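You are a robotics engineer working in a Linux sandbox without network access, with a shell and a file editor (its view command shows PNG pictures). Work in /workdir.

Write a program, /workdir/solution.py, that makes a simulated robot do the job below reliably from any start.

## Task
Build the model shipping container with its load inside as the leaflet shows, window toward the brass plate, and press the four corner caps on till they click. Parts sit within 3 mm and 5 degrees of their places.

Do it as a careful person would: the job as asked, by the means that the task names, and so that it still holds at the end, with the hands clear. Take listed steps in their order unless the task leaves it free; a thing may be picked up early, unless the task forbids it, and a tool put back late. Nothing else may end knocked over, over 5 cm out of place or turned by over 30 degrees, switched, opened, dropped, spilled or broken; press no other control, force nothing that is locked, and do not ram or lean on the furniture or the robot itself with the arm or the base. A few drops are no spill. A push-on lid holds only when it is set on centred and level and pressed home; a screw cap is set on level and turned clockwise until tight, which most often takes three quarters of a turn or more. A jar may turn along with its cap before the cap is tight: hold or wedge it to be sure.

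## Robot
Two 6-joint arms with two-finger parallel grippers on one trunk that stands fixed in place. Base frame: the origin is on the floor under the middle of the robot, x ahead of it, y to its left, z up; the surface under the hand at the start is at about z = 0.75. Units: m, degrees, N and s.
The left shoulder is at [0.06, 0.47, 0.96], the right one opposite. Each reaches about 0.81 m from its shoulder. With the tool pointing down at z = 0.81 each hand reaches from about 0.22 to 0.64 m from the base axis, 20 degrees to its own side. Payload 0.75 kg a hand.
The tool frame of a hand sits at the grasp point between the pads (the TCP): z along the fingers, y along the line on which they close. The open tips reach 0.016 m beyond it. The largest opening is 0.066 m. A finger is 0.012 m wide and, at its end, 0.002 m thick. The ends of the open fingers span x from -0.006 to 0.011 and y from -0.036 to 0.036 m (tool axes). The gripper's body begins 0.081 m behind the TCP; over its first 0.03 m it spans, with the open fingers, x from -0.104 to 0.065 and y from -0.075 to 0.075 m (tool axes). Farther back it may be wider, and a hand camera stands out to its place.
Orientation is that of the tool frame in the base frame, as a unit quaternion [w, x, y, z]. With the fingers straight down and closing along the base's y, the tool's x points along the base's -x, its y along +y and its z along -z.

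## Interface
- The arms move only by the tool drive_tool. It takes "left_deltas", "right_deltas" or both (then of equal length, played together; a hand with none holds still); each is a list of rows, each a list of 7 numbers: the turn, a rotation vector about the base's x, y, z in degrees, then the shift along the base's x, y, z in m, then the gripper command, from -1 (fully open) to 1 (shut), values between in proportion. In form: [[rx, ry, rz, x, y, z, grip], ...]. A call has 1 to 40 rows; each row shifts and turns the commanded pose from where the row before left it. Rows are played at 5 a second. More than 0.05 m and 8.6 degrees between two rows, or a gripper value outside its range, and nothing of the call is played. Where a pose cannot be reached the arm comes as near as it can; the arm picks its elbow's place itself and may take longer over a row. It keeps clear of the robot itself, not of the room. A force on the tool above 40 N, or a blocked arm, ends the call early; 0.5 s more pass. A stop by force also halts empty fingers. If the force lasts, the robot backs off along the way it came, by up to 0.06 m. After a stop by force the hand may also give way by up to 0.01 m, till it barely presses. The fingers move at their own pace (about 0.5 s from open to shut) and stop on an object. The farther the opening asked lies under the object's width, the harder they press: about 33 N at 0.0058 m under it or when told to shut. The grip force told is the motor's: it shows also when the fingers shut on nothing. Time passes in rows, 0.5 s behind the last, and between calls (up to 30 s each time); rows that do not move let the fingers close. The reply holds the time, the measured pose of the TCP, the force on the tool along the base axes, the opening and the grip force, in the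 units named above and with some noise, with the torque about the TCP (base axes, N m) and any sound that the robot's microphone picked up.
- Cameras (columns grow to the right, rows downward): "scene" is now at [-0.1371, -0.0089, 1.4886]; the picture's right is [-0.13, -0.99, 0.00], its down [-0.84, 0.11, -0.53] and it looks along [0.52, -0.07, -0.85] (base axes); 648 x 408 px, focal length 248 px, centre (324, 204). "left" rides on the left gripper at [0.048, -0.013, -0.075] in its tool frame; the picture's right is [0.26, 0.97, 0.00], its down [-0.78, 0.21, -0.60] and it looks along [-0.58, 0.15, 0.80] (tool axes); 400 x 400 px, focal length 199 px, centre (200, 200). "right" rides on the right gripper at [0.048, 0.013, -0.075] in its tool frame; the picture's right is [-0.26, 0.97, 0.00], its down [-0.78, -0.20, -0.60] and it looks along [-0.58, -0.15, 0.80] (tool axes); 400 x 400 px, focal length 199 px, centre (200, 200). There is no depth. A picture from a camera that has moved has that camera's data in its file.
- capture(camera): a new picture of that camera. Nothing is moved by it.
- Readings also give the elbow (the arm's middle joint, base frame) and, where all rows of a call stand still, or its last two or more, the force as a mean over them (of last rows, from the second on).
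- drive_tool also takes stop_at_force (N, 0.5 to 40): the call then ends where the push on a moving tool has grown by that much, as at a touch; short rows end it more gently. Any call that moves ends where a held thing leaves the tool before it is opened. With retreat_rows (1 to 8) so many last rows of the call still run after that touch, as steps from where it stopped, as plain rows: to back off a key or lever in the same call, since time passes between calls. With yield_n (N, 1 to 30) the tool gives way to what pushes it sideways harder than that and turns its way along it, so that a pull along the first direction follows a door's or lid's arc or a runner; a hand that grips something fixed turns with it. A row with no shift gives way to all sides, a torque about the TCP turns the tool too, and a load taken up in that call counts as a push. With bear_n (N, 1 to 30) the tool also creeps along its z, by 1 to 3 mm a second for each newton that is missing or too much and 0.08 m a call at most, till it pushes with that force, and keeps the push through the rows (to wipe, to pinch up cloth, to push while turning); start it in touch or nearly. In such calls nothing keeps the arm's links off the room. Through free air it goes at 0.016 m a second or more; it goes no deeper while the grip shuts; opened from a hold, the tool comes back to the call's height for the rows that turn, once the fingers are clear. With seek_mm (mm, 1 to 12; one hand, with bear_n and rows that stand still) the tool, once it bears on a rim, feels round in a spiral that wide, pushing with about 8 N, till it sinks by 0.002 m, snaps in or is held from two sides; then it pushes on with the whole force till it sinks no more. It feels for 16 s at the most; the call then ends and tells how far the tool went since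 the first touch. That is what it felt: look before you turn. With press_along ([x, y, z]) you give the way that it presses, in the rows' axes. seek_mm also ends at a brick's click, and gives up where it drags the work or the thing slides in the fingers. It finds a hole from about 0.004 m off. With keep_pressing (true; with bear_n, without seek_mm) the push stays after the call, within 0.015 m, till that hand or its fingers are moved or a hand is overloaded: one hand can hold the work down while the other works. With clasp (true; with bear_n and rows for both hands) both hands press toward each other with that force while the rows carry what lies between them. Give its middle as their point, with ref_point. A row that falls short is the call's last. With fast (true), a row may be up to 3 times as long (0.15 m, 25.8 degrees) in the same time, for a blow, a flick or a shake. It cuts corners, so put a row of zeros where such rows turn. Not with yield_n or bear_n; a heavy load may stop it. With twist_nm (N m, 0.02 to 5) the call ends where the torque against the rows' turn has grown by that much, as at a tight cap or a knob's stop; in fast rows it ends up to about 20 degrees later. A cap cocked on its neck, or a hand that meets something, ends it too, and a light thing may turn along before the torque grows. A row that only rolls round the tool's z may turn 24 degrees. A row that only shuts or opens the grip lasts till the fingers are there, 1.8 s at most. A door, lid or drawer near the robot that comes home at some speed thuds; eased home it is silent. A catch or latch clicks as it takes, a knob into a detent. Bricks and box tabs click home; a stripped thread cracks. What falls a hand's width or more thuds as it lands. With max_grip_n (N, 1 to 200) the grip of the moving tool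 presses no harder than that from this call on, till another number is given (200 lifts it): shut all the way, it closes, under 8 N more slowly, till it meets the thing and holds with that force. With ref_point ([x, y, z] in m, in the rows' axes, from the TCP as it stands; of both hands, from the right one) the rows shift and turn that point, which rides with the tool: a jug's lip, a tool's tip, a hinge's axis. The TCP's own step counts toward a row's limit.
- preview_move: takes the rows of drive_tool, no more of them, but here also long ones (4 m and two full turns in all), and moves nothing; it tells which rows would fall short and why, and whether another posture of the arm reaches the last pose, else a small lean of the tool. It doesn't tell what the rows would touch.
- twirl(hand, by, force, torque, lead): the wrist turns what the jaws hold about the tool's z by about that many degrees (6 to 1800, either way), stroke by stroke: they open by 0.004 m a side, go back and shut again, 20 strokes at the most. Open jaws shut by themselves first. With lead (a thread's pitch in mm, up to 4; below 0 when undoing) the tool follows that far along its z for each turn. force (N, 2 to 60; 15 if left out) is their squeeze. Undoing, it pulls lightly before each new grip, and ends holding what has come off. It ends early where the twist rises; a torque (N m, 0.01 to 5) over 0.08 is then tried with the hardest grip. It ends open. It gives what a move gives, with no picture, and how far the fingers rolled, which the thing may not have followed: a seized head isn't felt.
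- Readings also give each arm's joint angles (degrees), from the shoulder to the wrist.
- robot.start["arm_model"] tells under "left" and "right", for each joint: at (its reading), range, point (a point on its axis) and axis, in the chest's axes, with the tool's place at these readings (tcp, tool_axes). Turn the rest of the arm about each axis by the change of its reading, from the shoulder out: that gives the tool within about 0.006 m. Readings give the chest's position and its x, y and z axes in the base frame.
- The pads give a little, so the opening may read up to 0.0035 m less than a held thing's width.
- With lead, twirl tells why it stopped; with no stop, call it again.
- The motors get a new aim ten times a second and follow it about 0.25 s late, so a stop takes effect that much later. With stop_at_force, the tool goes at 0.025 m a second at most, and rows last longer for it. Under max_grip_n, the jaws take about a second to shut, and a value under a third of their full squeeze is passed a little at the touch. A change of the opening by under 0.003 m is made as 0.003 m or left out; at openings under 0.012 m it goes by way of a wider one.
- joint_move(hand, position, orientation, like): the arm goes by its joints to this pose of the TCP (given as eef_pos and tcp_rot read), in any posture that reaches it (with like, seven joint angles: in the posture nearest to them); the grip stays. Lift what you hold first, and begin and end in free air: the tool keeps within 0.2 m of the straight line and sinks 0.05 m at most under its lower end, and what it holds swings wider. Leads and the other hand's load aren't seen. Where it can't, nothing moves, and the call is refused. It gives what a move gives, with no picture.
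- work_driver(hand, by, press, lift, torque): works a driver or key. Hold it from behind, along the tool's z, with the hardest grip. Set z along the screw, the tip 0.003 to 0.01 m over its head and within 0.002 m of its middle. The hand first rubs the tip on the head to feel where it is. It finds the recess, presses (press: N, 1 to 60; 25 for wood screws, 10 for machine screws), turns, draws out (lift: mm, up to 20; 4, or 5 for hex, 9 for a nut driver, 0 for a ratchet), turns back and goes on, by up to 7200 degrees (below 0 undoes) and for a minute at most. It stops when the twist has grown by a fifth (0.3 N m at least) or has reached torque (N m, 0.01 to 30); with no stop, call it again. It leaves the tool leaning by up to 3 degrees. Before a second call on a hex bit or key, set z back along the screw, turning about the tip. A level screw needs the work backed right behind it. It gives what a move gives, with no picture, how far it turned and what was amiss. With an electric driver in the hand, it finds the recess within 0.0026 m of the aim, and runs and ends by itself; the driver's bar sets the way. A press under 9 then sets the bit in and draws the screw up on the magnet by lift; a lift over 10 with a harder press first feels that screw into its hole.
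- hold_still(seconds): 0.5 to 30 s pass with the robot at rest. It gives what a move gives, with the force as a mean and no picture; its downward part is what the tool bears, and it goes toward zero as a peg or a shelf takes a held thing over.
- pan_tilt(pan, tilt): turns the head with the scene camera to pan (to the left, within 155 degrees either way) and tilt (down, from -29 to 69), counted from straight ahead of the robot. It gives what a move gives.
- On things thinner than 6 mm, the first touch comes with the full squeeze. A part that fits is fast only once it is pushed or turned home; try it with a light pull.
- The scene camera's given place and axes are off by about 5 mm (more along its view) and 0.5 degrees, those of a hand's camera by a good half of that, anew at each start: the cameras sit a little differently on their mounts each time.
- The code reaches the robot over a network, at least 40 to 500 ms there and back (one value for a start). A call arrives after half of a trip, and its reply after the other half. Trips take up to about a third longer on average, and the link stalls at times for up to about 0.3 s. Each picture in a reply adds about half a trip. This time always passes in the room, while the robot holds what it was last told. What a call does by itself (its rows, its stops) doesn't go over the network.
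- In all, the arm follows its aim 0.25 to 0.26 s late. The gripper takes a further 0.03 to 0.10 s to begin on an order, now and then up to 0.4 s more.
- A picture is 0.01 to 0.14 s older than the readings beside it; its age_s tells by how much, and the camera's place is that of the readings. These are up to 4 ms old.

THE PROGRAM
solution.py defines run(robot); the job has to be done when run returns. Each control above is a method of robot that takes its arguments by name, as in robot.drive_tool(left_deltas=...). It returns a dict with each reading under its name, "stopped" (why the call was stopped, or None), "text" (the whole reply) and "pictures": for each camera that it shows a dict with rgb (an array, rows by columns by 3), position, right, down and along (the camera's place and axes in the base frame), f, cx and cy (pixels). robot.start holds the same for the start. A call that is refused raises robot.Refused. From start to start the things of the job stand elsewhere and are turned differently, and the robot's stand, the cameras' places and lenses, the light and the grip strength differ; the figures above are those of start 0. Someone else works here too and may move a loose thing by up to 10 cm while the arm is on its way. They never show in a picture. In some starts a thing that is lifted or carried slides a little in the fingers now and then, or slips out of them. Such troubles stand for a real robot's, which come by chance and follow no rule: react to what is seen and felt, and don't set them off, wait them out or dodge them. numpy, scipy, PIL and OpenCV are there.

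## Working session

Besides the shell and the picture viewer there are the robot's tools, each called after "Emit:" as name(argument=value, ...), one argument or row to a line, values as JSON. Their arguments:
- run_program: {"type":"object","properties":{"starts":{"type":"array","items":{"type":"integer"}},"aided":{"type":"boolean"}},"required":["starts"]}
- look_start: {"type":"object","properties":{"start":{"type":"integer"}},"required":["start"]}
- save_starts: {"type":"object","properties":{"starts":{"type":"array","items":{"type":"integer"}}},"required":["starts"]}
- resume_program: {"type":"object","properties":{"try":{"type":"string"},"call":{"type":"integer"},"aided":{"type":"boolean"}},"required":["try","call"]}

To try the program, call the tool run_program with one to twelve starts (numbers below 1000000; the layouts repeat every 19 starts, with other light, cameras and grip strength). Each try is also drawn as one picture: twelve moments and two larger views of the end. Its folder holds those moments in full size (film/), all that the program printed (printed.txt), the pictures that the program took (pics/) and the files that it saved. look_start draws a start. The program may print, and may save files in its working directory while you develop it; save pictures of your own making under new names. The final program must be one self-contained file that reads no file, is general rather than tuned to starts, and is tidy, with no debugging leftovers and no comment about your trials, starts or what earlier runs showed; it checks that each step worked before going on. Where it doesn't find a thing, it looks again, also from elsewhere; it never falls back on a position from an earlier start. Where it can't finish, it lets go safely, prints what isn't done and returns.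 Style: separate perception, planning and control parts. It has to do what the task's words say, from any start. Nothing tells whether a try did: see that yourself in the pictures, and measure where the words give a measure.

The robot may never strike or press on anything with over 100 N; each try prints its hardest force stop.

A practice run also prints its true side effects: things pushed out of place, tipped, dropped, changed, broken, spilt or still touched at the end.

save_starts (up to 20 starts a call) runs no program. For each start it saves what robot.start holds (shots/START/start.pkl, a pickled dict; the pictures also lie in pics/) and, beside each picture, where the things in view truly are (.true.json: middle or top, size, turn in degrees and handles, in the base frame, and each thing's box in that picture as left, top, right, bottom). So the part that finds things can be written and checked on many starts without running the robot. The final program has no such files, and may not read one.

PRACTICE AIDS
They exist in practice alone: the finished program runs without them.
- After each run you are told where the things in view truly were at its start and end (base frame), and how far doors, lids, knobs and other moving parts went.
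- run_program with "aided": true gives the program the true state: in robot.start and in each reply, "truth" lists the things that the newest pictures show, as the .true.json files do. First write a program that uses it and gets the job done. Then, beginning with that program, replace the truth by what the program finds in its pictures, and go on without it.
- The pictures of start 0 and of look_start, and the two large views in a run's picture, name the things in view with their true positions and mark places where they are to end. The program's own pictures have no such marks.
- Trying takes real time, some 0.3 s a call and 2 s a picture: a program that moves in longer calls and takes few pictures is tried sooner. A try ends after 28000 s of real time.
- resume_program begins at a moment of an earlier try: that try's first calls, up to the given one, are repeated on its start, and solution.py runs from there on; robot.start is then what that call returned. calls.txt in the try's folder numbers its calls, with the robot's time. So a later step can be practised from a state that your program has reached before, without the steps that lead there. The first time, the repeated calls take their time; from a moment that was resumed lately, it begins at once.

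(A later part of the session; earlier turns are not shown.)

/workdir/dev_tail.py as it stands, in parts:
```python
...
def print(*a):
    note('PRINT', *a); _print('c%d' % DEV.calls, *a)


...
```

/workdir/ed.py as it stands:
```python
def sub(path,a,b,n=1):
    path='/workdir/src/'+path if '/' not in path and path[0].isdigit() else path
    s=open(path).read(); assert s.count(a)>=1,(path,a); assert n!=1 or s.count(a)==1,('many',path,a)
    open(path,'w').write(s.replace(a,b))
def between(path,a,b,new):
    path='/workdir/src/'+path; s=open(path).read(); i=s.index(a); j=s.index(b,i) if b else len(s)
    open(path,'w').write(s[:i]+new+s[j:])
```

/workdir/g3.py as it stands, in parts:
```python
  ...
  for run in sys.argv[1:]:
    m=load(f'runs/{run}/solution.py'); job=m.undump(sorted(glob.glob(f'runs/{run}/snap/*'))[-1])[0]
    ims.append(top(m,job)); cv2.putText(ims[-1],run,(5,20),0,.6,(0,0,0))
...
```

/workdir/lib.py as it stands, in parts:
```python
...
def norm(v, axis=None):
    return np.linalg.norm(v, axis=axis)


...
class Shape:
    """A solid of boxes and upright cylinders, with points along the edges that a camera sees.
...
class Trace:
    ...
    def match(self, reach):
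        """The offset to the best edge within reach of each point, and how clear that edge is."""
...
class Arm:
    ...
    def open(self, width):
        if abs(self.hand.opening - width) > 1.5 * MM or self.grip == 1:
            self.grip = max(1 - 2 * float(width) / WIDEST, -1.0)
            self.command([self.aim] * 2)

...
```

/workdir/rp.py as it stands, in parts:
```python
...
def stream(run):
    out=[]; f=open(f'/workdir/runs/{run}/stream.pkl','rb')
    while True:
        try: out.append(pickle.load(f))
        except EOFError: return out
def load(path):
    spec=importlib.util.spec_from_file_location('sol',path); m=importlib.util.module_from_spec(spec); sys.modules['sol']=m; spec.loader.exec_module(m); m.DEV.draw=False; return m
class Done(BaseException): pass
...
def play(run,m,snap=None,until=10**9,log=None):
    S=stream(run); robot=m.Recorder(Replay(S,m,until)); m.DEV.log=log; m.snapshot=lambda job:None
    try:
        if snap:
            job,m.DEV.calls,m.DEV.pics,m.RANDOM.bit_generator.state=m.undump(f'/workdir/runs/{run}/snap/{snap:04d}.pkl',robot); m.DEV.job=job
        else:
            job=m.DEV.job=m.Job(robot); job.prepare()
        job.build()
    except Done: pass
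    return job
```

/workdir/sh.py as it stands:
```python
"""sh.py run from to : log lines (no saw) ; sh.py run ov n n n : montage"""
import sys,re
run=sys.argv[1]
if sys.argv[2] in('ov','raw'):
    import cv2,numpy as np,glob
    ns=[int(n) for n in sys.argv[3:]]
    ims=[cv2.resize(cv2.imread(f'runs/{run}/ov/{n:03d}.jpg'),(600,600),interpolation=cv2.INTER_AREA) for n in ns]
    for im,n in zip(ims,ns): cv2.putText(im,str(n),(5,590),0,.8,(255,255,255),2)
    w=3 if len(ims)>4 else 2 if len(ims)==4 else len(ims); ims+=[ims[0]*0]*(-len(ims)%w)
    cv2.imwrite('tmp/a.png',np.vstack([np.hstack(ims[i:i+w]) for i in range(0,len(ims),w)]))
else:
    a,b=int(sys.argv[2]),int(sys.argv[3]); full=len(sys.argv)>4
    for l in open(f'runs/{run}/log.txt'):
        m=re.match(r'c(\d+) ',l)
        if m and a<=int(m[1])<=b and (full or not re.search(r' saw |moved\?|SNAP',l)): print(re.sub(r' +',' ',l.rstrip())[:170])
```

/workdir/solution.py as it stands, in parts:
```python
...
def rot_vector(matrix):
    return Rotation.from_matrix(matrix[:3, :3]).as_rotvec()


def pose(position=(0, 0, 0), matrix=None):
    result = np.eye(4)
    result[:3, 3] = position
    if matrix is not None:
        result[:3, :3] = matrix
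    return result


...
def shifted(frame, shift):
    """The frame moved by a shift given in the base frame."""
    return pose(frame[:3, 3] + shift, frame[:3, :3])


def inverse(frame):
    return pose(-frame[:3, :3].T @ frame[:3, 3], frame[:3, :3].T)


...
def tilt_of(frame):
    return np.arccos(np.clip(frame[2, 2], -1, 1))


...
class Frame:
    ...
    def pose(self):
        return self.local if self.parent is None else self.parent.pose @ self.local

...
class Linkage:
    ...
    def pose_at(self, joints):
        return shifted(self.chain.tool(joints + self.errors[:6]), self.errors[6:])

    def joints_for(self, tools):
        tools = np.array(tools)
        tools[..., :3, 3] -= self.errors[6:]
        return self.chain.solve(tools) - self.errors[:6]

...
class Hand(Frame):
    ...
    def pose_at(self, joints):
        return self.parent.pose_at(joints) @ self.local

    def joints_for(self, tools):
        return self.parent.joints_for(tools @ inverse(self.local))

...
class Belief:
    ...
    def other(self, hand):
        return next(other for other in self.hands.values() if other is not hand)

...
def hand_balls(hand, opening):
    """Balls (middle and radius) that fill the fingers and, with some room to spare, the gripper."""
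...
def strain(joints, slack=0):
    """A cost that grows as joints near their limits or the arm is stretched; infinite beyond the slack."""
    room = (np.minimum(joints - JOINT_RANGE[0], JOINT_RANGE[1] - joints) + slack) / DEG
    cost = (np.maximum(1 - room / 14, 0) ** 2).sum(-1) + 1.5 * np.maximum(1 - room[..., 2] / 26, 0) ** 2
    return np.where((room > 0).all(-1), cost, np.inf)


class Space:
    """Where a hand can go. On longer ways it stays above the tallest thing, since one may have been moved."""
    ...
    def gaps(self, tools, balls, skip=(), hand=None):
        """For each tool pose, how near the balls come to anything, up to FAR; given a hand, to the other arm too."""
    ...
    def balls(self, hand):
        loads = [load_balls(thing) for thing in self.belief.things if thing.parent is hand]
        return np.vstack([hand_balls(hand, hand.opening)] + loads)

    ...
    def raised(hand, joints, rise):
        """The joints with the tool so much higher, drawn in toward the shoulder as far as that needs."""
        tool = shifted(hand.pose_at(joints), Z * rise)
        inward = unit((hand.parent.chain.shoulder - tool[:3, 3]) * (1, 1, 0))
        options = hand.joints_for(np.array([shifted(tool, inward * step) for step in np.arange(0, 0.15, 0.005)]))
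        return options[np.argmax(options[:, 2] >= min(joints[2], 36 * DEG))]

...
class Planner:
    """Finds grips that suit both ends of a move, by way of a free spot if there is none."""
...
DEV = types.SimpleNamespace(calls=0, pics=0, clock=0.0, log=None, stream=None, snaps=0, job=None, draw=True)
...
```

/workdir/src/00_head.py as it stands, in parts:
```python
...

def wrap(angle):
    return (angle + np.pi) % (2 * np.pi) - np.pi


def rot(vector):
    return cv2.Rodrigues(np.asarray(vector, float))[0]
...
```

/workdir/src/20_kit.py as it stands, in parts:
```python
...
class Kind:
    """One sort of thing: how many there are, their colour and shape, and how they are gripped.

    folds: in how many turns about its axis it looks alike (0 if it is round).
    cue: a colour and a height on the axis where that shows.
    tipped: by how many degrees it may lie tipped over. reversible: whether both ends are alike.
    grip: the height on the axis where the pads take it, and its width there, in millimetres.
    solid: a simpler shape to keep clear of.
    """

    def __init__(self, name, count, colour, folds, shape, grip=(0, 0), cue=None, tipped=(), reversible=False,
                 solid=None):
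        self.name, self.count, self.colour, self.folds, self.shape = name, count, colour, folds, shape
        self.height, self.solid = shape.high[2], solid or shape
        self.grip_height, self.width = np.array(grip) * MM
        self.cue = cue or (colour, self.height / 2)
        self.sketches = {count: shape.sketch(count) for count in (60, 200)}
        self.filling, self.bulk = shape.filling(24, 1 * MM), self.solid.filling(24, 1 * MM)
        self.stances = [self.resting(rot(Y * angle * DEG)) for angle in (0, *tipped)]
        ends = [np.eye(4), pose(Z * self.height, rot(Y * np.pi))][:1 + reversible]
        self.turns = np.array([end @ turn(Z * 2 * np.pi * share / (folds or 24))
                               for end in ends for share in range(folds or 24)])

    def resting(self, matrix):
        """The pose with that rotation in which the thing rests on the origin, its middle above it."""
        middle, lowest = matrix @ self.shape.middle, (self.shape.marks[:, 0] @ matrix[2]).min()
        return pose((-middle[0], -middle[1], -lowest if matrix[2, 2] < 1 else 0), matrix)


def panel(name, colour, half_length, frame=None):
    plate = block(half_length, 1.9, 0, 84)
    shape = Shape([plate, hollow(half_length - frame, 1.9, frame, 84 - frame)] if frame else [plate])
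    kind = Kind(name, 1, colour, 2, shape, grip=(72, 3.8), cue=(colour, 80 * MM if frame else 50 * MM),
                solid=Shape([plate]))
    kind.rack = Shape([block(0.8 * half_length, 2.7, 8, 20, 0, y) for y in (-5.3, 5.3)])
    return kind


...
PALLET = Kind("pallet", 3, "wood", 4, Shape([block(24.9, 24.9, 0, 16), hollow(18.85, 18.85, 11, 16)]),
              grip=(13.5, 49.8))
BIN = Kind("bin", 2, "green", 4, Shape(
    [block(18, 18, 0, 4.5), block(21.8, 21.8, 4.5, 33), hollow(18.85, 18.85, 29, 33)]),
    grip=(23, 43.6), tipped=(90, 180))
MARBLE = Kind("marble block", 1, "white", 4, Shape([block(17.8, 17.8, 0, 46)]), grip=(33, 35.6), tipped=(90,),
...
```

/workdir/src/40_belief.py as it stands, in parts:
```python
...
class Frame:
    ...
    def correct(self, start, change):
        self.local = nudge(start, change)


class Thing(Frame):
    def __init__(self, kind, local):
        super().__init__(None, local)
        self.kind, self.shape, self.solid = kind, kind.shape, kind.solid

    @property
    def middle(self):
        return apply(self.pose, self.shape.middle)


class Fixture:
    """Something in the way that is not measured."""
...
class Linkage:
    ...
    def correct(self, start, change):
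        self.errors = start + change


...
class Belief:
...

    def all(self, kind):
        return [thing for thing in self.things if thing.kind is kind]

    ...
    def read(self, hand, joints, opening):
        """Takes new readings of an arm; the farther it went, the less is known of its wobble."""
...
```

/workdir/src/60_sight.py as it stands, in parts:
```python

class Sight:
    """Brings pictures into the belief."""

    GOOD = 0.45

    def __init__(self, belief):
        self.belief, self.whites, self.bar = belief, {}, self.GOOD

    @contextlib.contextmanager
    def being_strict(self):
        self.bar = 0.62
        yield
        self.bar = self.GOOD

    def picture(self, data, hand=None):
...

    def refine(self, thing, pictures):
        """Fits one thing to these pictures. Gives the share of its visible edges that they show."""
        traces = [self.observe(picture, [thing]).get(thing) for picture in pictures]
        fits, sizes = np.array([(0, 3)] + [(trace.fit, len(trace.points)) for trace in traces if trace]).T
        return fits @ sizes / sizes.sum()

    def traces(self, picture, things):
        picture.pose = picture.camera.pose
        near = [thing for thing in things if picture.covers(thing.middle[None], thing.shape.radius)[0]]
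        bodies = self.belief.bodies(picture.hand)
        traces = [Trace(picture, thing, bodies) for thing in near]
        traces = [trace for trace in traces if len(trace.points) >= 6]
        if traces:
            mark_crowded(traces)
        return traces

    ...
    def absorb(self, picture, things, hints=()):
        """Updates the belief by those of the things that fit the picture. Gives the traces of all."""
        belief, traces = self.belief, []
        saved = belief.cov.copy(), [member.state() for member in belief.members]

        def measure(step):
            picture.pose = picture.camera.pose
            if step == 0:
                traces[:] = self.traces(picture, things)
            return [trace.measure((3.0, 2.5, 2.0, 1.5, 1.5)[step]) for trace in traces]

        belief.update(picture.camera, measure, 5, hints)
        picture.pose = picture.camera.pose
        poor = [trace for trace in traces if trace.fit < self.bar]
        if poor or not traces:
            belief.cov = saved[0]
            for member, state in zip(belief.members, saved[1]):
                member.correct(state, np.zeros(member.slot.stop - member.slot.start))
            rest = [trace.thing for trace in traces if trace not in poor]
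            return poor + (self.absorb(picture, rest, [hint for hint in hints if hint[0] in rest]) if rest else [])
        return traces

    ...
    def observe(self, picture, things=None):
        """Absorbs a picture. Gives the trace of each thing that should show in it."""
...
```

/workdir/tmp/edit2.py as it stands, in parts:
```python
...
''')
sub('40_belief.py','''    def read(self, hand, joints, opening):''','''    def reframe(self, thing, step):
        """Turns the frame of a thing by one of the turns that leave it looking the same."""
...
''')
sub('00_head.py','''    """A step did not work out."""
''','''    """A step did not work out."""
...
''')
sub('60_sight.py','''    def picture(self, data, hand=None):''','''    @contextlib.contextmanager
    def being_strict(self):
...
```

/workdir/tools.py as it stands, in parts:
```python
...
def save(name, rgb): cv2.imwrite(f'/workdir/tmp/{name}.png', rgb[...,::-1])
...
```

```bash
cd /workdir; cat > tmp/q.py <<'E'
import pickle,glob,numpy as np,itertools
np.set_printoptions(suppress=True,precision=0,linewidth=200)
for f in sorted(glob.glob('tmp/w_017*')):
    o=pickle.load(open(f,'rb')); s=f[11:-4]+': '
    groups=[];
    for r in o:
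        if groups and groups[-1][-1][2]==r[2] and r[0]-groups[-1][-1][0]<13: groups[-1].append(r)
        else: groups.append([r])
    for g in groups:
        e=np.array([np.linalg.norm(r[4]) for r in g]); dt=np.array([abs(r[5]-r[6]) for r in g]); tt=np.array([r[6] for r in g])
        if e.max()>4.5 or dt.max()>2.2 or tt.max()>2.5:
            s+='\n   %s p%d '%(g[0][2],g[0][1])+' '.join('%s%.0f/%.0f:%d'%('' if r[3] else 'L',np.linalg.norm(r[4]),r[5],r[6]) for r in g[:9])
    print(s)
E
python3 tmp/q.py
```

```text
tart1: 
   pallet p41 1/0:0 1/1:0 L4/5:0 1/1:1 L1/1:1 1/1:0 L1/1:0
   pallet p56 1/0:0 L15/20:0
tart12: 
tart14: 
   window p112 7/1:1 L1/1:1 1/0:0 L1/0:0 1/0:0 L1/0:0
tart15: 
   bin p59 2/90:92
tart16: 
   pallet p67 0/1:3 1/0:2 0/1:2
   post p110 6/0:4 6/0:4 6/0:3
tart17: 
   door p103 11/2:0 L1/1:0 9/5:1 L2/1:1
tart18: 
   drum p56 0/1:179 1/0:180
   long wall p92 5/0:1 L2/1:1 2/1:1 L1/1:1 1/0:1 L1/0:1
   door p106 2/1:0 L8/0:0 8/1:1 L1/1:1 0/1:2 L0/1:2
tart3: 
   drum p78 1/2:0 2/0:2
   window p125 3/4:5 4/4:4 3/4:4
   window p128 3/3:3 4/3:3
   window p130 4/2:2 4/4:4
   window p132 3/3:3 5/3:3
   window p134 4/4:4 4/3:3
   window p136 4/4:4 4/3:3
   window p138 4/4:4 4/4:4
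   window p140 4/4:4 4/3:3
   window p142 4/4:4 5/4:4
   window p144 5/4:4 4/4:4 4/2:1
   window p148 3/0:0 L4/0:0 4/0:2 L5/2:2 7/2:1 L1/1:1
tart5: 
   drum p58 3/2:179 4/0:178 4/1:178
tart6: 
tart7: 
   bin p49 1/2:5 1/1:7 1/1:7 1/2:7 11/19:7
   bin p67 2/1:0 2/0:0 2/0:1 2/0:1 2/1:2 2/1:2 L2/1:2 2/2:2 L1/2:2
   drum p118 7/2:156 7/1:157 6/2:157 7/2:157
   drum p122 7/1:159 7/1:158 L1/23:158 1/1:179 L1/0:179 1/1:179 L2/1:179 2/0:179
   drum p132 1/2:180 1/0:178
tart8: 
   bin p42 2/3:0 1/4:4 3/4:2
   bin p45 0/7:8 4/10:1
   bin p83 1/0:0 L3/5:0 6/12:5 L1/7:5
   bin p95 1/3:3 L1/3:3 1/0:0 L2/3:0
   bin p99 1/4:4 L1/4:4 1/1:1 L1/1:1
   bin p129 1/4:4 L1/4:4 1/0:1 L1/0:1
   bin p137 1/0:0 L1/0:0 1/2:2 L1/1:2 1/4:4 L1/4:4
   bin p162 6/13:5 L2/10:5 4/5:6 L2/7:6
   bin p166 2/1:0 L1/1:0 6/10:1 L1/0:1
   bin p170 1/1:0 L1/1:0 6/9:2 L2/3:2
   bin p174 1/1:2 L1/1:2 6/10:1 L11/14:1
   bin p178 7/4:13 L1/15:13 1/1:2 L9/13:2
   bin p183 1/15:15
   bin p215 1/3:3 L1/3:3 1/0:1 L1/5:1
   bin p220 1/5:5
   bin p233 1/0:0 L1/0:0 0/0:0 L1/0:0 1/0:0 L2/4:0 6/13:4 L8/6:4
   bin p241 10/18:10 L3/4:10 7/13:7 L2/8:7
   bin p245 1/1:1 L2/3:1 13/14:3 L5/10:3
   bin p249 11/22:14 L4/5:14 8/12:9 L1/9:9 0/0:1 L0/0:1 1/1:1 L5/5:1
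   bin p258 1/5:5
   drum p267 2/1:179 3/1:180 2/1:180
   drum p270 2/2:179 2/2:178
```

```bash
cd /workdir; python3 - <<'E'
import cv2,numpy as np
def crop(run,n):
    im=cv2.imread(f'runs/{run}/ov/{n:03d}.jpg'); im=im[130:630,150:650].copy(); cv2.putText(im,f'{run[4:]} {n}',(5,490),0,.7,(255,255,255),2); return im
a=[crop('017_start7',n) for n in (49,51,118)]; b=[crop('017_start8',n) for n in (42,44,46)]
cv2.imwrite('tmp/a.png',np.vstack([np.hstack(a),np.hstack(b)]))
E
python3 sh.py 017_start7 180 196 f
```

```text
c181 p46 t392 saw l plint:0.93/195 palle:1.00/13 palle:0.98/57 8
c183 p47 t399 saw l board:0.97/65 1
c183 p47 t399 saw l bin:0.85/182 1
c183 p47 t399 found bin 1.080 0.902 [0.308 0.133 0.772]
c183 p47 t399 plan bin left 0.764 [0.308 0.133 0.772] True
c185 p48 t407 saw l plint:1.00/21 4
c185 p48 t407 settled 0 [ 0.239 0.454 0.211 0.197 0.446 -0.043]
c187 p48 t412 settled 1 [-0.11 0.06 -0.16 -0.09 -0.36 0.92]
c188 p48 t413 shut 43.000
c191 p49 t422 saw l plint:0.95/648 palle:1.00/48 palle:0.96/78 palle:0.97/21 8
c191 p49 t422 moved? bin 0.906 0.922
c191 p49 t422 saw l bin*:0.69/182 1
c194 p49 t428 settled 3 [-0.283 0.139 0.128 0.125 -0.304 0.31 ]
c195 p50 t428 saw l plint:0.95/621 palle:1.00/18 palle:0.97/79 palle:0.58/63 6
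c195 p50 t428 moved? bin 0.907 0.929
c195 p50 t428 saw l bin*:0.68/182 1
```

View /workdir/tmp/a.png

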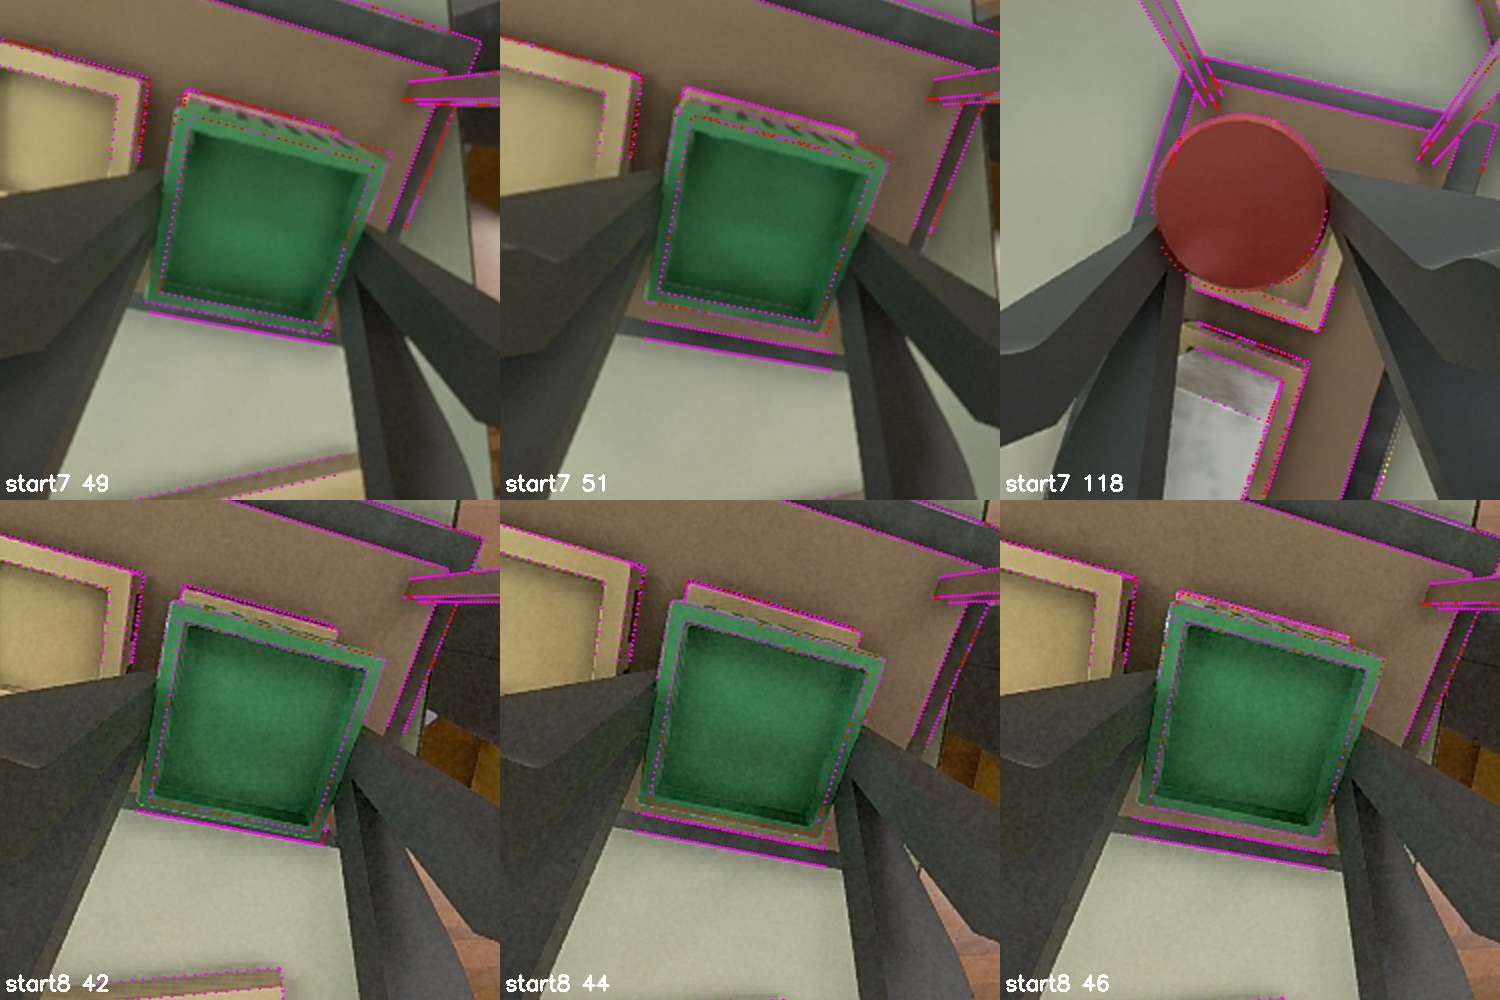

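```bash
cd /workdir; python3 sh.py 017_start3 520 560 | cut -c1-130; echo; python3 sh.py 017_start17 572 640 | cut -c1-130 | grep -v "found\|settled"; echo; python3 sh.py 017_start3 895 1030 | cut -c1-130 | grep -v "settled\|press\|dip"
```

```text
c520 p119 t1221 settled 5 [ 0.121 -0.218 0.033 0.498 0.183 -0.004]
c523 p121 t1224 settled 1 [ 0.206 -0.173 0.105 0.484 0.305 0.495]
c531 p123 t1237 settled 5 [ 0.311 -0.033 0.312 -0.141 0.064 0.782]
c532 p123 t1240 dip window [ 0.08 -0.23 0.39 0.11 -0.3 -1.53]
c533 p123 t1242 dip window [-0.14 -0.54 0.68 -1.67 -1.33 -5.34]
c534 p123 t1245 PRINT Trouble: the way is not free.
c545 p125 t1275 settled 5 [-0.25 0.28 0.21 0.33 1.04 0.97]
c552 p126 t1287 settled 5 [-0.24 0.17 -0.01 -0.87 1.11 1.41]
c559 p127 t1299 settled 5 [-0.54 -0.5 0.15 0.39 -0.31 1.8 ]
c560 p127 t1301 dip window [-0.31 -0.46 -0. 0.5 2.52 3.88]

c574 p119 t1242 dip cap [-1.13 -0.59 -0.19 1.04 -0.64 -3.87]
c575 p119 t1244 press 0 [-0.08 -0.05 0.21 -0.37 -0.51 -2.1 ] 0
c576 p119 t1246 REPLY drive_tool None heard: snap
c576 p119 t1246 press 6 [ 0.11 0.03 0.02 0.41 -0.5 -1.27] 1
c578 p119 t1250 === FILL cap [-0.113 0.043 0.112] plinth [ 0.34 -0.1 -1.44]
c578 p119 t1250 plan cap left 1.110 [0.503 0.199 0.769] True
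c585 p120 t1269 shut 16.000
c588 p121 t1276 PRINT Trouble: the cap sits badly in the fingers.
c594 p123 t1295 lower cap 0 [ 0.07 -0.22 0.11 0.49 0.68 2.36]
c595 p123 t1297 lower cap 4 [-0.34 0.32 0.07 -1.81 -1.23 -5.79]
c597 p123 t1301 plan cap left 1.162 [0.502 0.201 0.769] True
c605 p124 t1317 shut 16.000
c627 p127 t1355 dip cap [ 0.14 -0.172 0.184 -0.345 0.465 -0.291]
c628 p127 t1357 dip cap [ 0.005 -0.148 0.048 -0.373 0.596 -0.101]
c628 p127 t1357 miss cap 0 [0. 0. 0. 0. 0. 0.]
c634 p128 t1367 PRINT Trouble: the left arm does not reach.
c640 p130 t1386 lower cap 0 [ 0.07 -0.16 0.09 -0.17 0.31 -3.23]

c896 p171 t1998 === FILL cap [-0.113 0.043 0.112] plinth [ 0.34 -0.13 -1.35]
c900 p173 t2011 found cap 0.413 0.468 [0.284 0.419 0.757]
c900 p173 t2011 found cap 0.393 0.359 [0.239 0.405 0.756]
c900 p173 t2011 found cap 0.365 0.390 [0.299 0.407 0.758]
c900 p173 t2011 found cap 0.332 0.351 [0.273 0.406 0.761]
c906 p176 t2026 found cap 0.602 0.549 [0.185 0.263 0.759]
c906 p176 t2026 PRINT Trouble: no grip brings the cap to its place.
c912 p179 t2047 found cap 0.526 0.520 [0.181 0.277 0.763]
c912 p179 t2047 found cap 0.495 0.460 [0.179 0.283 0.762]
c912 p179 t2047 found cap 0.488 0.393 [0.189 0.262 0.767]
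c912 p179 t2047 found cap 0.436 0.429 [0.186 0.26 0.765]
c918 p182 t2060 found cap 0.461 0.409 [0.201 0.435 0.757]
c918 p182 t2060 found cap 0.370 0.368 [0.277 0.401 0.752]
c918 p182 t2060 found cap 0.367 0.193 [0.244 0.4 0.756]
c918 p182 t2060 found cap 0.301 0.228 [0.317 0.397 0.76 ]
c926 p186 t2080 found cap 0.494 0.526 [0.199 0.005 0.758]
c926 p186 t2080 found cap 0.395 0.379 [ 0.198 -0.045 0.759]
c926 p186 t2080 found cap 0.385 0.509 [ 0.198 -0.057 0.758]
c926 p186 t2080 found cap 0.374 0.359 [ 0.198 -0.035 0.755]
c935 p190 t2108 found cap 0.619 0.521 [ 0.182 -0.22 0.76 ]
c935 p190 t2108 PRINT Trouble: no grip brings the cap to its place.
c943 p193 t2141 found cap 0.566 0.522 [ 0.196 -0.284 0.766]
c943 p193 t2141 plan cap right 11.411 [ 0.196 -0.284 0.766] False
c950 p196 t2159 found cap 0.578 0.458 [ 0.216 -0.319 0.764]
c950 p196 t2159 found cap 0.391 0.346 [ 0.186 -0.361 0.762]
c950 p196 t2159 found cap 0.391 0.500 [ 0.184 -0.385 0.757]
c950 p196 t2159 found cap 0.365 0.384 [ 0.183 -0.364 0.757]
c956 p199 t2175 found cap 0.531 0.303 [ 0.195 -0.466 0.767]
c956 p199 t2175 found cap 0.513 0.364 [ 0.189 -0.439 0.759]
c956 p199 t2175 found cap 0.496 0.319 [ 0.196 -0.475 0.76 ]
c956 p199 t2175 found cap 0.414 0.456 [ 0.189 -0.402 0.763]
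c965 p203 t2200 found cap 0.474 0.550 [0.2 0.003 0.757]
c965 p203 t2200 found cap 0.392 0.413 [ 0.199 -0.048 0.759]
c965 p203 t2200 found cap 0.388 0.367 [ 0.198 -0.051 0.755]
c965 p203 t2200 found cap 0.348 0.329 [ 0.198 -0.034 0.758]
c974 p207 t2224 found cap 0.556 0.000 [ 0.203 -0.354 0.751]
c974 p207 t2224 found cap 0.425 0.607 [ 0.182 -0.285 0.762]
c974 p207 t2224 found cap 0.370 0.424 [ 0.186 -0.262 0.751]
c988 p213 t2265 found cap 0.511 0.508 [ 0.201 -0.207 0.757]
c988 p213 t2265 found cap 0.501 0.506 [ 0.2 -0.189 0.756]
c988 p213 t2265 found cap 0.489 0.542 [ 0.2 -0.173 0.756]
c988 p213 t2265 found cap 0.459 0.528 [ 0.2 -0.13 0.758]
c1000 p219 t2297 found cap 0.592 0.529 [ 0.201 -0.349 0.761]
c1004 p221 t2311 found cap 0.750 0.700 [ 0.21 -0.46 0.758]
c1004 p221 t2311 plan cap right 4.149 [ 0.21 -0.46 0.758] True
c1010 p224 t2331 found cap 0.514 0.459 [ 0.201 -0.543 0.757]
c1010 p224 t2331 found cap 0.486 0.391 [ 0.202 -0.569 0.755]
c1010 p224 t2331 found cap 0.480 0.545 [ 0.199 -0.523 0.751]
c1010 p224 t2331 found cap 0.417 0.261 [ 0.204 -0.374 0.757]
c1016 p227 t2346 found cap 0.493 0.606 [ 0.202 -0.609 0.763]
c1020 p229 t2362 found cap 1.075 0.913 [ 0.26 -0.55 0.758]
c1020 p229 t2362 PRINT Trouble: no grip brings the cap to its place.
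c1028 p232 t2395 found cap 1.009 0.903 [ 0.26 -0.55 0.758]
c1028 p232 t2395 PRINT Trouble: no grip brings the cap to its place.
```

```bash
cd /workdir; cat > tmp/q.py <<'E'
# finds vs truth
import re,glob,pickle,sys,numpy as np
sys.path.insert(0,'.')
from rp import stream
NAMES={'pallet':'model pallet','bin':'model fruit bin','marble block':'model marble block','drum':'model drum','post':'corner post','long wall':'long ribbed wall','short wall':'short ribbed wall','door':'door panel','window':'window panel','roof':'container roof','cap':'corner cap'}
R={}
for run in sorted(glob.glob('runs/017_*')):
    S=stream(run[5:]); seen=[(c,t) for c,_,_,_,tr in S for t in tr or []]
    for l in open(run+'/log.txt'):
        m=re.match(r'c(\d+) .*found (.*?) ([-\d.]+) ([-\d.]+) \[(.*)\]',l)
        if m and m[2] in NAMES:
            c=int(m[1]); p=np.array(m[5].split(),float)
            d=min([np.linalg.norm(t['centre']-p) for cc,t in seen if t['name']==NAMES[m[2]] and c-90<cc<=c] or [9])
            R.setdefault(m[2],[]).append((float(m[3]),float(m[4]),d*1000,run[14:],c))
for k,v in R.items():
    ok=sorted([(a,b) for a,b,d,*_ in v if d<8],key=sum); bad=sorted([x for x in v if x[2]>=8],key=lambda x:-x[0]-x[1])
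    print(k,len(ok),'worst real',ok[:4],'| best false',[(a,b,int(d),r) for a,b,d,r,c in bad[:5]])
E
python3 tmp/q.py
```

```text
roof 0 worst real [] | best false [(1.048, 0.897, 9000, '17'), (0.984, 0.942, 9000, '5'), (0.972, 0.924, 9000, '1'), (0.934, 0.96, 9000, '18'), (0.913, 0.976, 9000, '6')]
long wall 10 worst real [(0.911, 0.714), (0.924, 0.798), (0.879, 0.847), (0.866, 0.864)] | best false [(1.03, 0.775, 8, '17'), (0.94, 0.861, 12, '5')]
window 9 worst real [(0.7, 0.672), (0.695, 0.708), (0.748, 0.658), (0.758, 0.702)] | best false [(0.751, 0.778, 10, '5'), (0.764, 0.703, 8, '17'), (0.662, 0.716, 8, '14')]
short wall 12 worst real [(0.865, 0.715), (0.935, 0.677), (0.888, 0.779), (0.875, 0.815)] | best false []
bin 30 worst real [(0.781, 0.718), (0.763, 0.797), (0.832, 0.742), (0.793, 0.79)] | best false [(0.957, 0.922, 9, '5'), (0.978, 0.787, 9, '17'), (0.66, 0.636, 19, '15'), (0.533, 0.518, 69, '7'), (0.384, 0.296, 200, '7')]
drum 15 worst real [(1.047, 0.683), (1.015, 0.864), (1.064, 0.815), (1.097, 0.798)] | best false [(1.04, 0.939, 8, '17')]
post 37 worst real [(0.664, 0.534), (0.756, 0.596), (0.768, 0.624), (0.791, 0.629)] | best false [(0.821, 0.957, 10, '6'), (0.847, 0.924, 11, '6'), (0.835, 0.883, 8, '12'), (0.759, 0.908, 12, '5'), (0.804, 0.861, 9, '12')]
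door 9 worst real [(0.669, 0.646), (0.81, 0.723), (0.734, 0.813), (0.802, 0.746)] | best false [(0.828, 0.79, 8, '17'), (0.693, 0.911, 9, '5'), (0.557, 0.562, 14, '3')]
marble block 10 worst real [(0.724, 0.7), (0.842, 0.88), (0.874, 0.851), (0.832, 0.896)] | best false [(0.906, 0.865, 9, '17'), (0.768, 0.952, 10, '5'), (0.787, 0.519, 717, '14'), (0.576, 0.531, 634, '14'), (0.604, 0.411, 757, '14')]
cap 0 worst real [] | best false [(1.141, 0.947, 9000, '14'), (1.132, 0.936, 9000, '16'), (1.136, 0.931, 9000, '16'), (1.094, 0.956, 9000, '5'), (1.074, 0.944, 9000, '14')]
pallet 42 worst real [(0.828, 0.854), (0.907, 0.782), (0.817, 0.902), (0.926, 0.82)] | best false [(1.082, 0.974, 8, '14'), (0.905, 0.936, 8, '5'), (0.99, 0.848, 9, '17'), (0.686, 0.53, 86, '1'), (0.741, 0.468, 333, '1')]
```

```bash
cd /workdir; ls runs/017_start3/snap runs/017_start17/snap runs/017_start7/snap | tr '\n' ' '; cat > tmp/q.py <<'E'
import sys; sys.path.insert(0,'.')
from rp import *
import os
def go(run,until,patch):
    m=load(f'runs/{run}/solution.py'); m.print=lambda *a:None
    snap=max(int(f[:4]) for f in os.listdir(f'runs/{run}/snap') if int(f[:4])<until)
    patch(m); return play(run,m,snap,until)
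def p_route(m):
    _r=m.Space.route
    def route(self,hand,goal):
        try: return _r(self,hand,goal)
        except m.Trouble:
            print('NOT FREE',m.DEV.calls,hand.name,hand.parent.joints/m.DEG,goal/m.DEG,hand.pose[:3,3],hand.pose[:3,2],'other',self.belief.other(hand).pose[:3,3],self.belief.other(hand).pose[:3,2])
            for rise in (0,.02,.05,.1,.15):
                j=self.raised(hand,hand.parent.joints,rise); t=hand.pose_at(j)[None]
                print(rise,j/m.DEG,m.strain(j,4*m.DEG),self.gaps(t,self.balls(hand),hand=hand)*1000,self.gaps(t,self.balls(hand))*1000)
            print('goal',hand.pose_at(goal)[:3,3],self.gaps(hand.pose_at(goal)[None],self.balls(hand),hand=hand),m.strain(goal,4*m.DEG))
            raise Done()
    m.Space.route=route
go('017_start3',535,p_route); go('017_start7',543,p_route)
def p_suits(m):
    _s=m.Planner.suits
    def suits(self,thing,station):
        r=_s(self,thing,station); hand=thing.parent
        tools=np.array([m.shifted(station.place,m.Z*station.lift*s)@m.inverse(thing.local) for s in (0,.5,1)])
        print('suits',m.DEV.calls,r,hand.joints_for(tools)/m.DEG,self.space.gaps(tools,m.hand_balls(hand,hand.opening+.004),[thing])*1000,m.rot_vector(thing.local@m.inverse(m.pose(matrix=m.DOWN)))/m.DEG,thing.local[:3,3]*1000,m.tilt_of(thing.pose)/m.DEG)
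        return r
    m.Planner.suits=suits
go('017_start17',589,p_suits);go('017_start17',630,p_suits)
E
python3 tmp/q.py
```

```text
runs/017_start17/snap: 0049.pkl 0137.pkl 0166.pkl 0188.pkl 0215.pkl 0237.pkl 0266.pkl 0289.pkl 0317.pkl 0348.pkl 0384.pkl 0412.pkl 0437.pkl 0466.pkl 0494.pkl 0520.pkl 0553.pkl 0578.pkl 0723.pkl 0744.pkl  runs/017_start3/snap: 0081.pkl 0147.pkl 0223.pkl 0244.pkl 0261.pkl 0287.pkl 0308.pkl 0335.pkl 0359.pkl 0382.pkl 0405.pkl 0435.pkl 0474.pkl 0501.pkl 0820.pkl 0849.pkl 0876.pkl 0896.pkl 1031.pkl 1051.pkl  runs/017_start7/snap: 0049.pkl 0131.pkl 0161.pkl 0178.pkl 0444.pkl 0464.pkl NOT FREE 533 left [ 82.71  13.72 107.01 -69.06  32.21 -11.4 ] [ -5.71 -10.95 104.    -0.    86.96  -5.71] [ 0.22 -0.03  0.97] [ 0.58 -0.58 -0.57] other [ 0.3  -0.14  0.93] [ 0.04 -0.13 -0.99]
0 [ 82.71  13.72 107.01 -69.06  32.21 -11.4 ] 0.0 [15.69] [29.06]
0.02 [ 82.71  11.91 105.32 -63.99  33.45 -17.43] 0.0 [8.39] [30.]
0.05 [ 82.71   9.59 102.34 -57.11  35.84 -25.79] 0.0 [8.18] [30.]
0.1 [ 82.71   6.81  96.11 -47.74  41.   -37.71] 0.0 [10.88] [30.]
0.15 [ 82.71   5.46  88.22 -40.76  47.31 -47.42] 0.0 [30.] [30.]
goal [0.36 0.5  1.05] [0.03] 0.0
diverged at 466 capture drive_tool
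suits 588 False [[ 54.47  67.23  11.56   2.05 114.21   7.98]
 [ 54.47  66.06  11.56   2.06 115.38   7.99]
 [ 54.47  64.9   11.56   2.06 116.54   8.01]] [ 7.63 16.82 28.63] [ -3.76 -13.77  29.84] [ 1.66 -0.31 28.07] 14.090249440480008
suits 588 False [[ 54.47  67.23  11.56   2.05 114.21   7.98]
 [ 54.47  66.06  11.56   2.06 115.38   7.99]
 [ 54.47  64.9   11.56   2.06 116.54   8.01]] [ 7.63 16.82 28.63] [ -3.76 -13.77  29.84] [ 1.66 -0.31 28.07] 14.090249440480008
suits 591 True [[31.49 58.31 47.93 -0.96 86.55 -3.6 ]
 [31.49 57.31 47.55 -0.96 87.94 -3.65]
 [31.49 56.39 47.   -0.96 89.4  -3.71]] [11.05 23.05 30.  ] [ -3.76 -13.76  29.84] [ 1.65 -0.31 28.07] 12.907703163511686
suits 593 True [[31.58 60.45 44.   -1.16 90.06 -3.59]
 [31.58 59.47 43.59 -1.16 91.45 -3.65]
 [31.58 58.58 43.02 -1.17 92.91 -3.72]] [11.14 23.14 30.  ] [ -4.24 -15.48  29.8 ] [ 1.14 -0.35 28.21] 1.753402082517851
suits 608 True [[55.17 44.54 55.04  1.18 77.81  8.94]
 [55.17 44.03 53.48  1.18 79.88  8.93]
 [55.17 43.63 51.71  1.18 82.04  8.93]] [ 3.07 11.07 22.35] [ 0.52  1.59 30.  ] [ 3.87  0.06 20.72] 1.1847454127729509
```

```bash
cd /workdir; cp -r src src_017; python3 sh.py 017_start6 606 647 f | grep "saw\|PRINT" | cut -c1-150 | head -12; python3 sh.py 017_start16 746 783 f | grep "saw\|PRINT" | cut -c1-150 | head -8; cat ed.py build.sh c5.py
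```

```text
c607 p142 t1369 saw r plint:0.81/277 1
c607 p142 t1369 saw r board:0.35/62 roof:0.42/136 windo:0.35/178 post:0.39/34 post:0.57/143 post:0.76/73 6
c609 p143 t1374 saw r plint:0.19/63 cap:0.38/33 2
c611 p144 t1382 saw r board:0.01/41 roof:0.28/8 plint:1.00/6 post:0.50/6 cap:0.02/31 5
c611 p144 t1382 saw r cap:0.63/30 1
c611 p144 t1382 saw r cap:0.57/30 1
c611 p144 t1382 saw r cap:0.52/25 1
c611 p144 t1382 saw r cap:0.55/30 1
c613 p145 t1386 saw r board:0.23/102 roof:0.30/26 windo:0.36/39 cap:0.10/17 plint:0.93/29 5
c615 p146 t1390 saw r roof:0.41/61 windo:0.32/50 post:0.08/31 cap:0.21/17 plint:0.45/111 board:0.50/86 6
c617 p147 t1396 saw r plint:0.20/42 board:0.40/38 cap:0.04/18 3
c617 p147 t1396 saw r 0
c747 p169 t1591 saw r plint:0.92/226 1
c747 p169 t1591 saw r roof:0.83/289 windo:0.89/89 short:1.00/14 post:0.92/95 post:1.00/34 post:0.81/103 cap:0.83/18 cap:0.78/33 10
c749 p170 t1597 saw r board:0.76/26 1
c751 p171 t1602 saw r board:0.58/114 1
c751 p171 t1602 saw r cap:0.85/33 1
c751 p171 t1602 PRINT Trouble: no grip brings the cap to its place.
c753 p172 t1609 saw r plint:0.71/276 1
c753 p172 t1609 saw r short:0.06/13 roof:0.61/169 windo:0.62/156 post:0.59/39 post:0.74/59 post:0.86/215 cap:0.48/34 cap:0.50/14 10
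def sub(path,a,b,n=1):
    path='/workdir/src/'+path if '/' not in path and path[0].isdigit() else path
    s=open(path).read(); assert s.count(a)>=1,(path,a); assert n!=1 or s.count(a)==1,('many',path,a)
    open(path,'w').write(s.replace(a,b))
def between(path,a,b,new):
    path='/workdir/src/'+path; s=open(path).read(); i=s.index(a); j=s.index(b,i) if b else len(s)
    open(path,'w').write(s[:i]+new+s[j:])
#!/bin/bash
# build.sh        -> lib.py (for offline work);  build.sh dev -> solution.py with recorder;  build.sh final -> clean solution.py
cd /workdir; cat src/[0-9]*.py > lib.py
if [ "$1" = dev ]; then cat lib.py dev_tail.py > solution.py; fi
if [ "$1" = final ]; then cp lib.py solution.py; fi
from b3 import *
def world(s):
    B,S,pics,T,fits=boot(s); sc=mk(S,scene_of(f'009_start{s}'),'scene'); S.observe(sc); F=Finder(S); P=pics+[sc]; NOTES.clear()
    A=F.AREA
    ok=F.face_brass_plate(B.things[0],P)
    for side in (1,-1): F.find(P,BOARD,1,A[(np.abs(A[:,0]-.47)<.12)&(np.abs(A[:,1]*side-.3)<.22)][::3])
    for k in PARTS:
        for th in F.find(P,k,k.count):
            if k in WALLS: B.fixtures.append(Fixture(k.rack,th.pose))
    F.outline_table(P)
    return B,S,F,P,T
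if __name__=='__main__':
  for s in map(int,sys.argv[1:]):
    t0=time.time(); B,S,F,P,T=world(s)
    print('START',s,'time %.1f'%(time.time()-t0),NOTES[0],'yaw',round(yaw_of(B.things[0].pose)/DEG),[t['yaw'] for t in T if 'plinth' in t['name']],[(b.middle[:2].round(3)) for b in B.all(BOARD)])
    out=[]; print('    table edge',[round(float(.4-B.table_room(np.array([[.4,y,0]]))[0]),3) for y in (-.1,)])
    for _,n,v,f,m in NOTES[1:]:
        c=[t for t in T if NAMES[t['name']].name==n]; d=min([norm(np.array(t['centre'])-m) for t in c],default=-.001)
        if d>.007 or f<.62 or v<.6: out.append('%s %.2f/%.2f%s'%(n[:5],v,f,' d%.0f'%(d*1000) if d>.002 else ''))
    print('   ',' | '.join(out),'missing',[(k.name,k.count-len(B.all(k))) for k in PARTS+(BOARD,) if len(B.all(k))<k.count])
    print('    tilted',[(t.kind.name,round(tilt_of(t.pose)/DEG)) for t in B.things if tilt_of(t.pose)>2*DEG],'truth',[(t['name'][6:],t['tilt']) for t in T if t['tilt']])
    pickle.dump(([(t.kind.name,t.pose) for t in B.things],B.table_sides),open(f'tmp/world{s}.pkl','wb'))
```

```bash
cd /workdir; cat > tmp/e1.py <<'E'
import sys; sys.path.insert(0,'.')
from ed import *
sub('00_head.py','''def wrap(angle):
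    return (angle + np.pi) % (2 * np.pi) - np.pi


''','')
# ---- kit
sub('20_kit.py','''    solid: a simpler shape to keep clear of.
''','''    solid: a simpler shape to keep clear of. squeeze: the most force that the fingers may use, in newtons.
''')
sub('20_kit.py','''                 solid=None):
        self.name, self.count, self.colour, self.folds, self.shape = name, count, colour, folds, shape
        self.height, self.solid = shape.high[2], solid or shape
''','''                 solid=None, squeeze=200):
        self.name, self.count, self.colour, self.folds, self.shape = name, count, colour, folds, shape
        self.height, self.solid, self.reversible, self.squeeze = shape.high[2], solid or shape, reversible, squeeze
''')
sub('20_kit.py','''                solid=Shape([plate]))
''','''                solid=Shape([plate]), squeeze=22 if frame else 200)
''')
sub('20_kit.py','''grip=(13.5, 49.8))''','''grip=(13.5, 49.8), tipped=(90, 180))''')
sub('20_kit.py','''grip=(23, 43.6), tipped=(90, 180))''','''grip=(23, 43.6), tipped=(90, 180), squeeze=14)''')
# ---- belief
sub('40_belief.py','''class Thing(Frame):
    def __init__(self, kind, local):
        super().__init__(None, local)
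        self.kind, self.shape, self.solid = kind, kind.shape, kind.solid
''','''class Thing(Frame):
    """A thing that is measured. worth: how well the pictures bore it out when it was found.

    sure: whether it is known well enough to reach for. width: how far apart the fingers are that hold it.
    """

    def __init__(self, kind, local):
        super().__init__(None, local)
        self.kind, self.shape, self.solid = kind, kind.shape, kind.solid
        self.worth, self.sure, self.width = 0.0, False, kind.width
''')
sub('40_belief.py','''    def all(self, kind):''','''    def save(self):
        return self.cov.copy(), list(self.things), [(member, member.state()) for member in self.members]

    def restore(self, saved):
        """Takes back the measurements made and the things added since the state was saved."""
        self.cov, self.things, self.members = saved[0].copy(), list(saved[1]), [member for member, _ in saved[2]]
        for member, state in saved[2]:
            member.correct(state, np.zeros(member.slot.stop - member.slot.start))

    def all(self, kind):''')
# ---- sight
sub('60_sight.py','''        saved = belief.cov.copy(), [member.state() for member in belief.members]
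''','''        saved = belief.save()
''')
sub('60_sight.py','''            belief.cov = saved[0]
            for member, state in zip(belief.members, saved[1]):
                member.correct(state, np.zeros(member.slot.stop - member.slot.start))
''','''            belief.restore(saved)
''')
sub('60_sight.py','''        self.bar = 0.62
        yield
        self.bar = self.GOOD
''','''        self.bar = self.CLEAR
        yield
        self.bar = self.GOOD
''')
sub('60_sight.py','''    GOOD = 0.45
''','''    GOOD, CLEAR = 0.45, 0.62
''')
between('60_sight.py','    def refine(self','    def traces(self','''    def refine(self, thing, pictures):
        """Fits one thing to these pictures. Gives the share of its visible edges that they show."""
        return share_fitting([self.observe(picture, [thing]).get(thing) for picture in pictures])[0]

''')
sub('60_sight.py','''class Sight:
''','''def share_fitting(traces):
    """The share of the traces' points that lie on edges of their pictures, and how many points there are."""
    fits, sizes = np.array([(0, 3)] + [(trace.fit, len(trace.points)) for trace in traces if trace]).T
    return fits @ sizes / sizes.sum(), sizes.sum()


class Sight:
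''')
open('/workdir/src/60_sight.py').read()
E
python3 tmp/e1.py; cat b3.py | head -40; cat g3.py
```

```text
from off import *
import sys,collections
def boot(s,run=None):
    B=Belief(); S=Sight(B); run=run or f'009_start{s}'
    T=truth(s); t=[t for t in T if 'plinth' in t['name']][0]
    pl=B.add(PLINTH,tpose(t),spread(.03,1,3,.3))
    pics=[mk(S,c,c['cam']) for c in caps(run)]
    def size(p):
        H=p.hand; B.read(H,p.joints,p.opening); tr=S.traces(p,[pl]); return len(tr[0].points) if tr else 0
    order=sorted(pics,key=size,reverse=True)
    fits=[]
    for p in order:
        r=S.observe(p); fits.append(r[pl].fit if r else 0)
    for p in pics: B.read(p.hand,p.joints,p.opening); p.pose=p.camera.pose
    return B,S,pics,T,fits
if __name__=='__main__':
  acc=collections.defaultdict(list)
  for s in range(12):
    B,S,pics,T,fits=boot(s); print(s,np.array(fits),[np.median(v,0) for v in S.whites.values()])
    for t in T:
        if 'plinth' not in t['name'] and t['tilt']==0: B.add(NAMES[t['name']],tpose(t),spread(.1,1,1,.1))
    for p in pics:
        ti=p.tints()-p.white; eye=p.pose[:3,3]
        for th in B.things:
            if norm(th.middle-eye)>.42: continue
            P=apply(th.pose,th.kind.filling); v,ok=p.lookup(ti,P); ok=ok>0
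            for o in B.things:
                if o is not th: ok&=~o.shape.hides(apply(inverse(o.pose),eye),apply(inverse(o.pose),P),.002)
            acc[th.kind.name].append(v[ok])
  for k,v in acc.items():
    v=np.vstack(v); print('%12s'%k,len(v),*[np.percentile(v[:,i],[5,25,50,75,95]) for i in range(3)])
  pickle.dump({k:np.vstack(v) for k,v in acc.items()},open('tmp/col.pkl','wb'))
"""top view of the belief in the last snapshot of some runs"""
from rp import *; import glob
def top(m,job,size=600):
    im=np.full((size*2//3+40,size*3//2,3),235,np.uint8); k=size*1.5/1.36
    P=lambda p:(int((0.64-p[1])*k),int((0.76-p[0])*k))
    B=job.belief
    g=np.mgrid[.1:.76:.004,-.72:.64:.004,0:1].reshape(3,-1).T
    for p in g[B.table_room(g)<0]: cv2.circle(im,P(p),2,(190,190,190),-1)
    for t in sorted(B.things+B.fixtures,key=lambda t:(m.apply(t.pose,t.shape.corners)[:,2].max() if getattr(t,'kind',None) is not m.PLINTH else 0)):
        c=m.apply(t.pose,t.shape.corners); name=getattr(getattr(t,'kind',None),'name','')
        col={'board':(150,200,230),'plinth':(90,90,110),'cap':(0,120,255),'bin':(0,160,0),'drum':(0,0,200),'post':(160,60,0),'':(60,110,160)}.get(name,(200,150,100))
        h=cv2.convexHull(np.int32([P(p) for p in c])); cv2.fillConvexPoly(im,h,col); cv2.polylines(im,[h],True,(0,0,0),1)
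        if name and m.tilt_of(t.pose)>.1: cv2.arrowedLine(im,P(t.middle),P(t.middle+.035*t.pose[:3,2]),(255,0,255),1); cv2.putText(im,'%d'%(m.tilt_of(t.pose)/m.DEG),P(t.middle+(.012,0,0)),0,.45,(0,0,0))
    for y in (.47,-.47): cv2.circle(im,P((.12,y)),5,(0,0,0),-1)
    return im
if __name__=='__main__':
  ims=[]
  for run in sys.argv[1:]:
    m=load(f'runs/{run}/solution.py'); job=m.undump(sorted(glob.glob(f'runs/{run}/snap/*'))[-1])[0]
    ims.append(top(m,job)); cv2.putText(ims[-1],run,(5,20),0,.6,(0,0,0))
    print(run,[(t.kind.name,(t.middle*1000).round(),round(m.tilt_of(t.pose)/m.DEG)) for t in job.belief.things if t.parent is None and (t.kind.name=='cap' or m.tilt_of(t.pose)>.1)])
  ims+=[ims[0]*0]*(len(ims)%2); cv2.imwrite('tmp/a.png',np.vstack([np.hstack(ims[i:i+2]) for i in range(0,len(ims),2)]))
```

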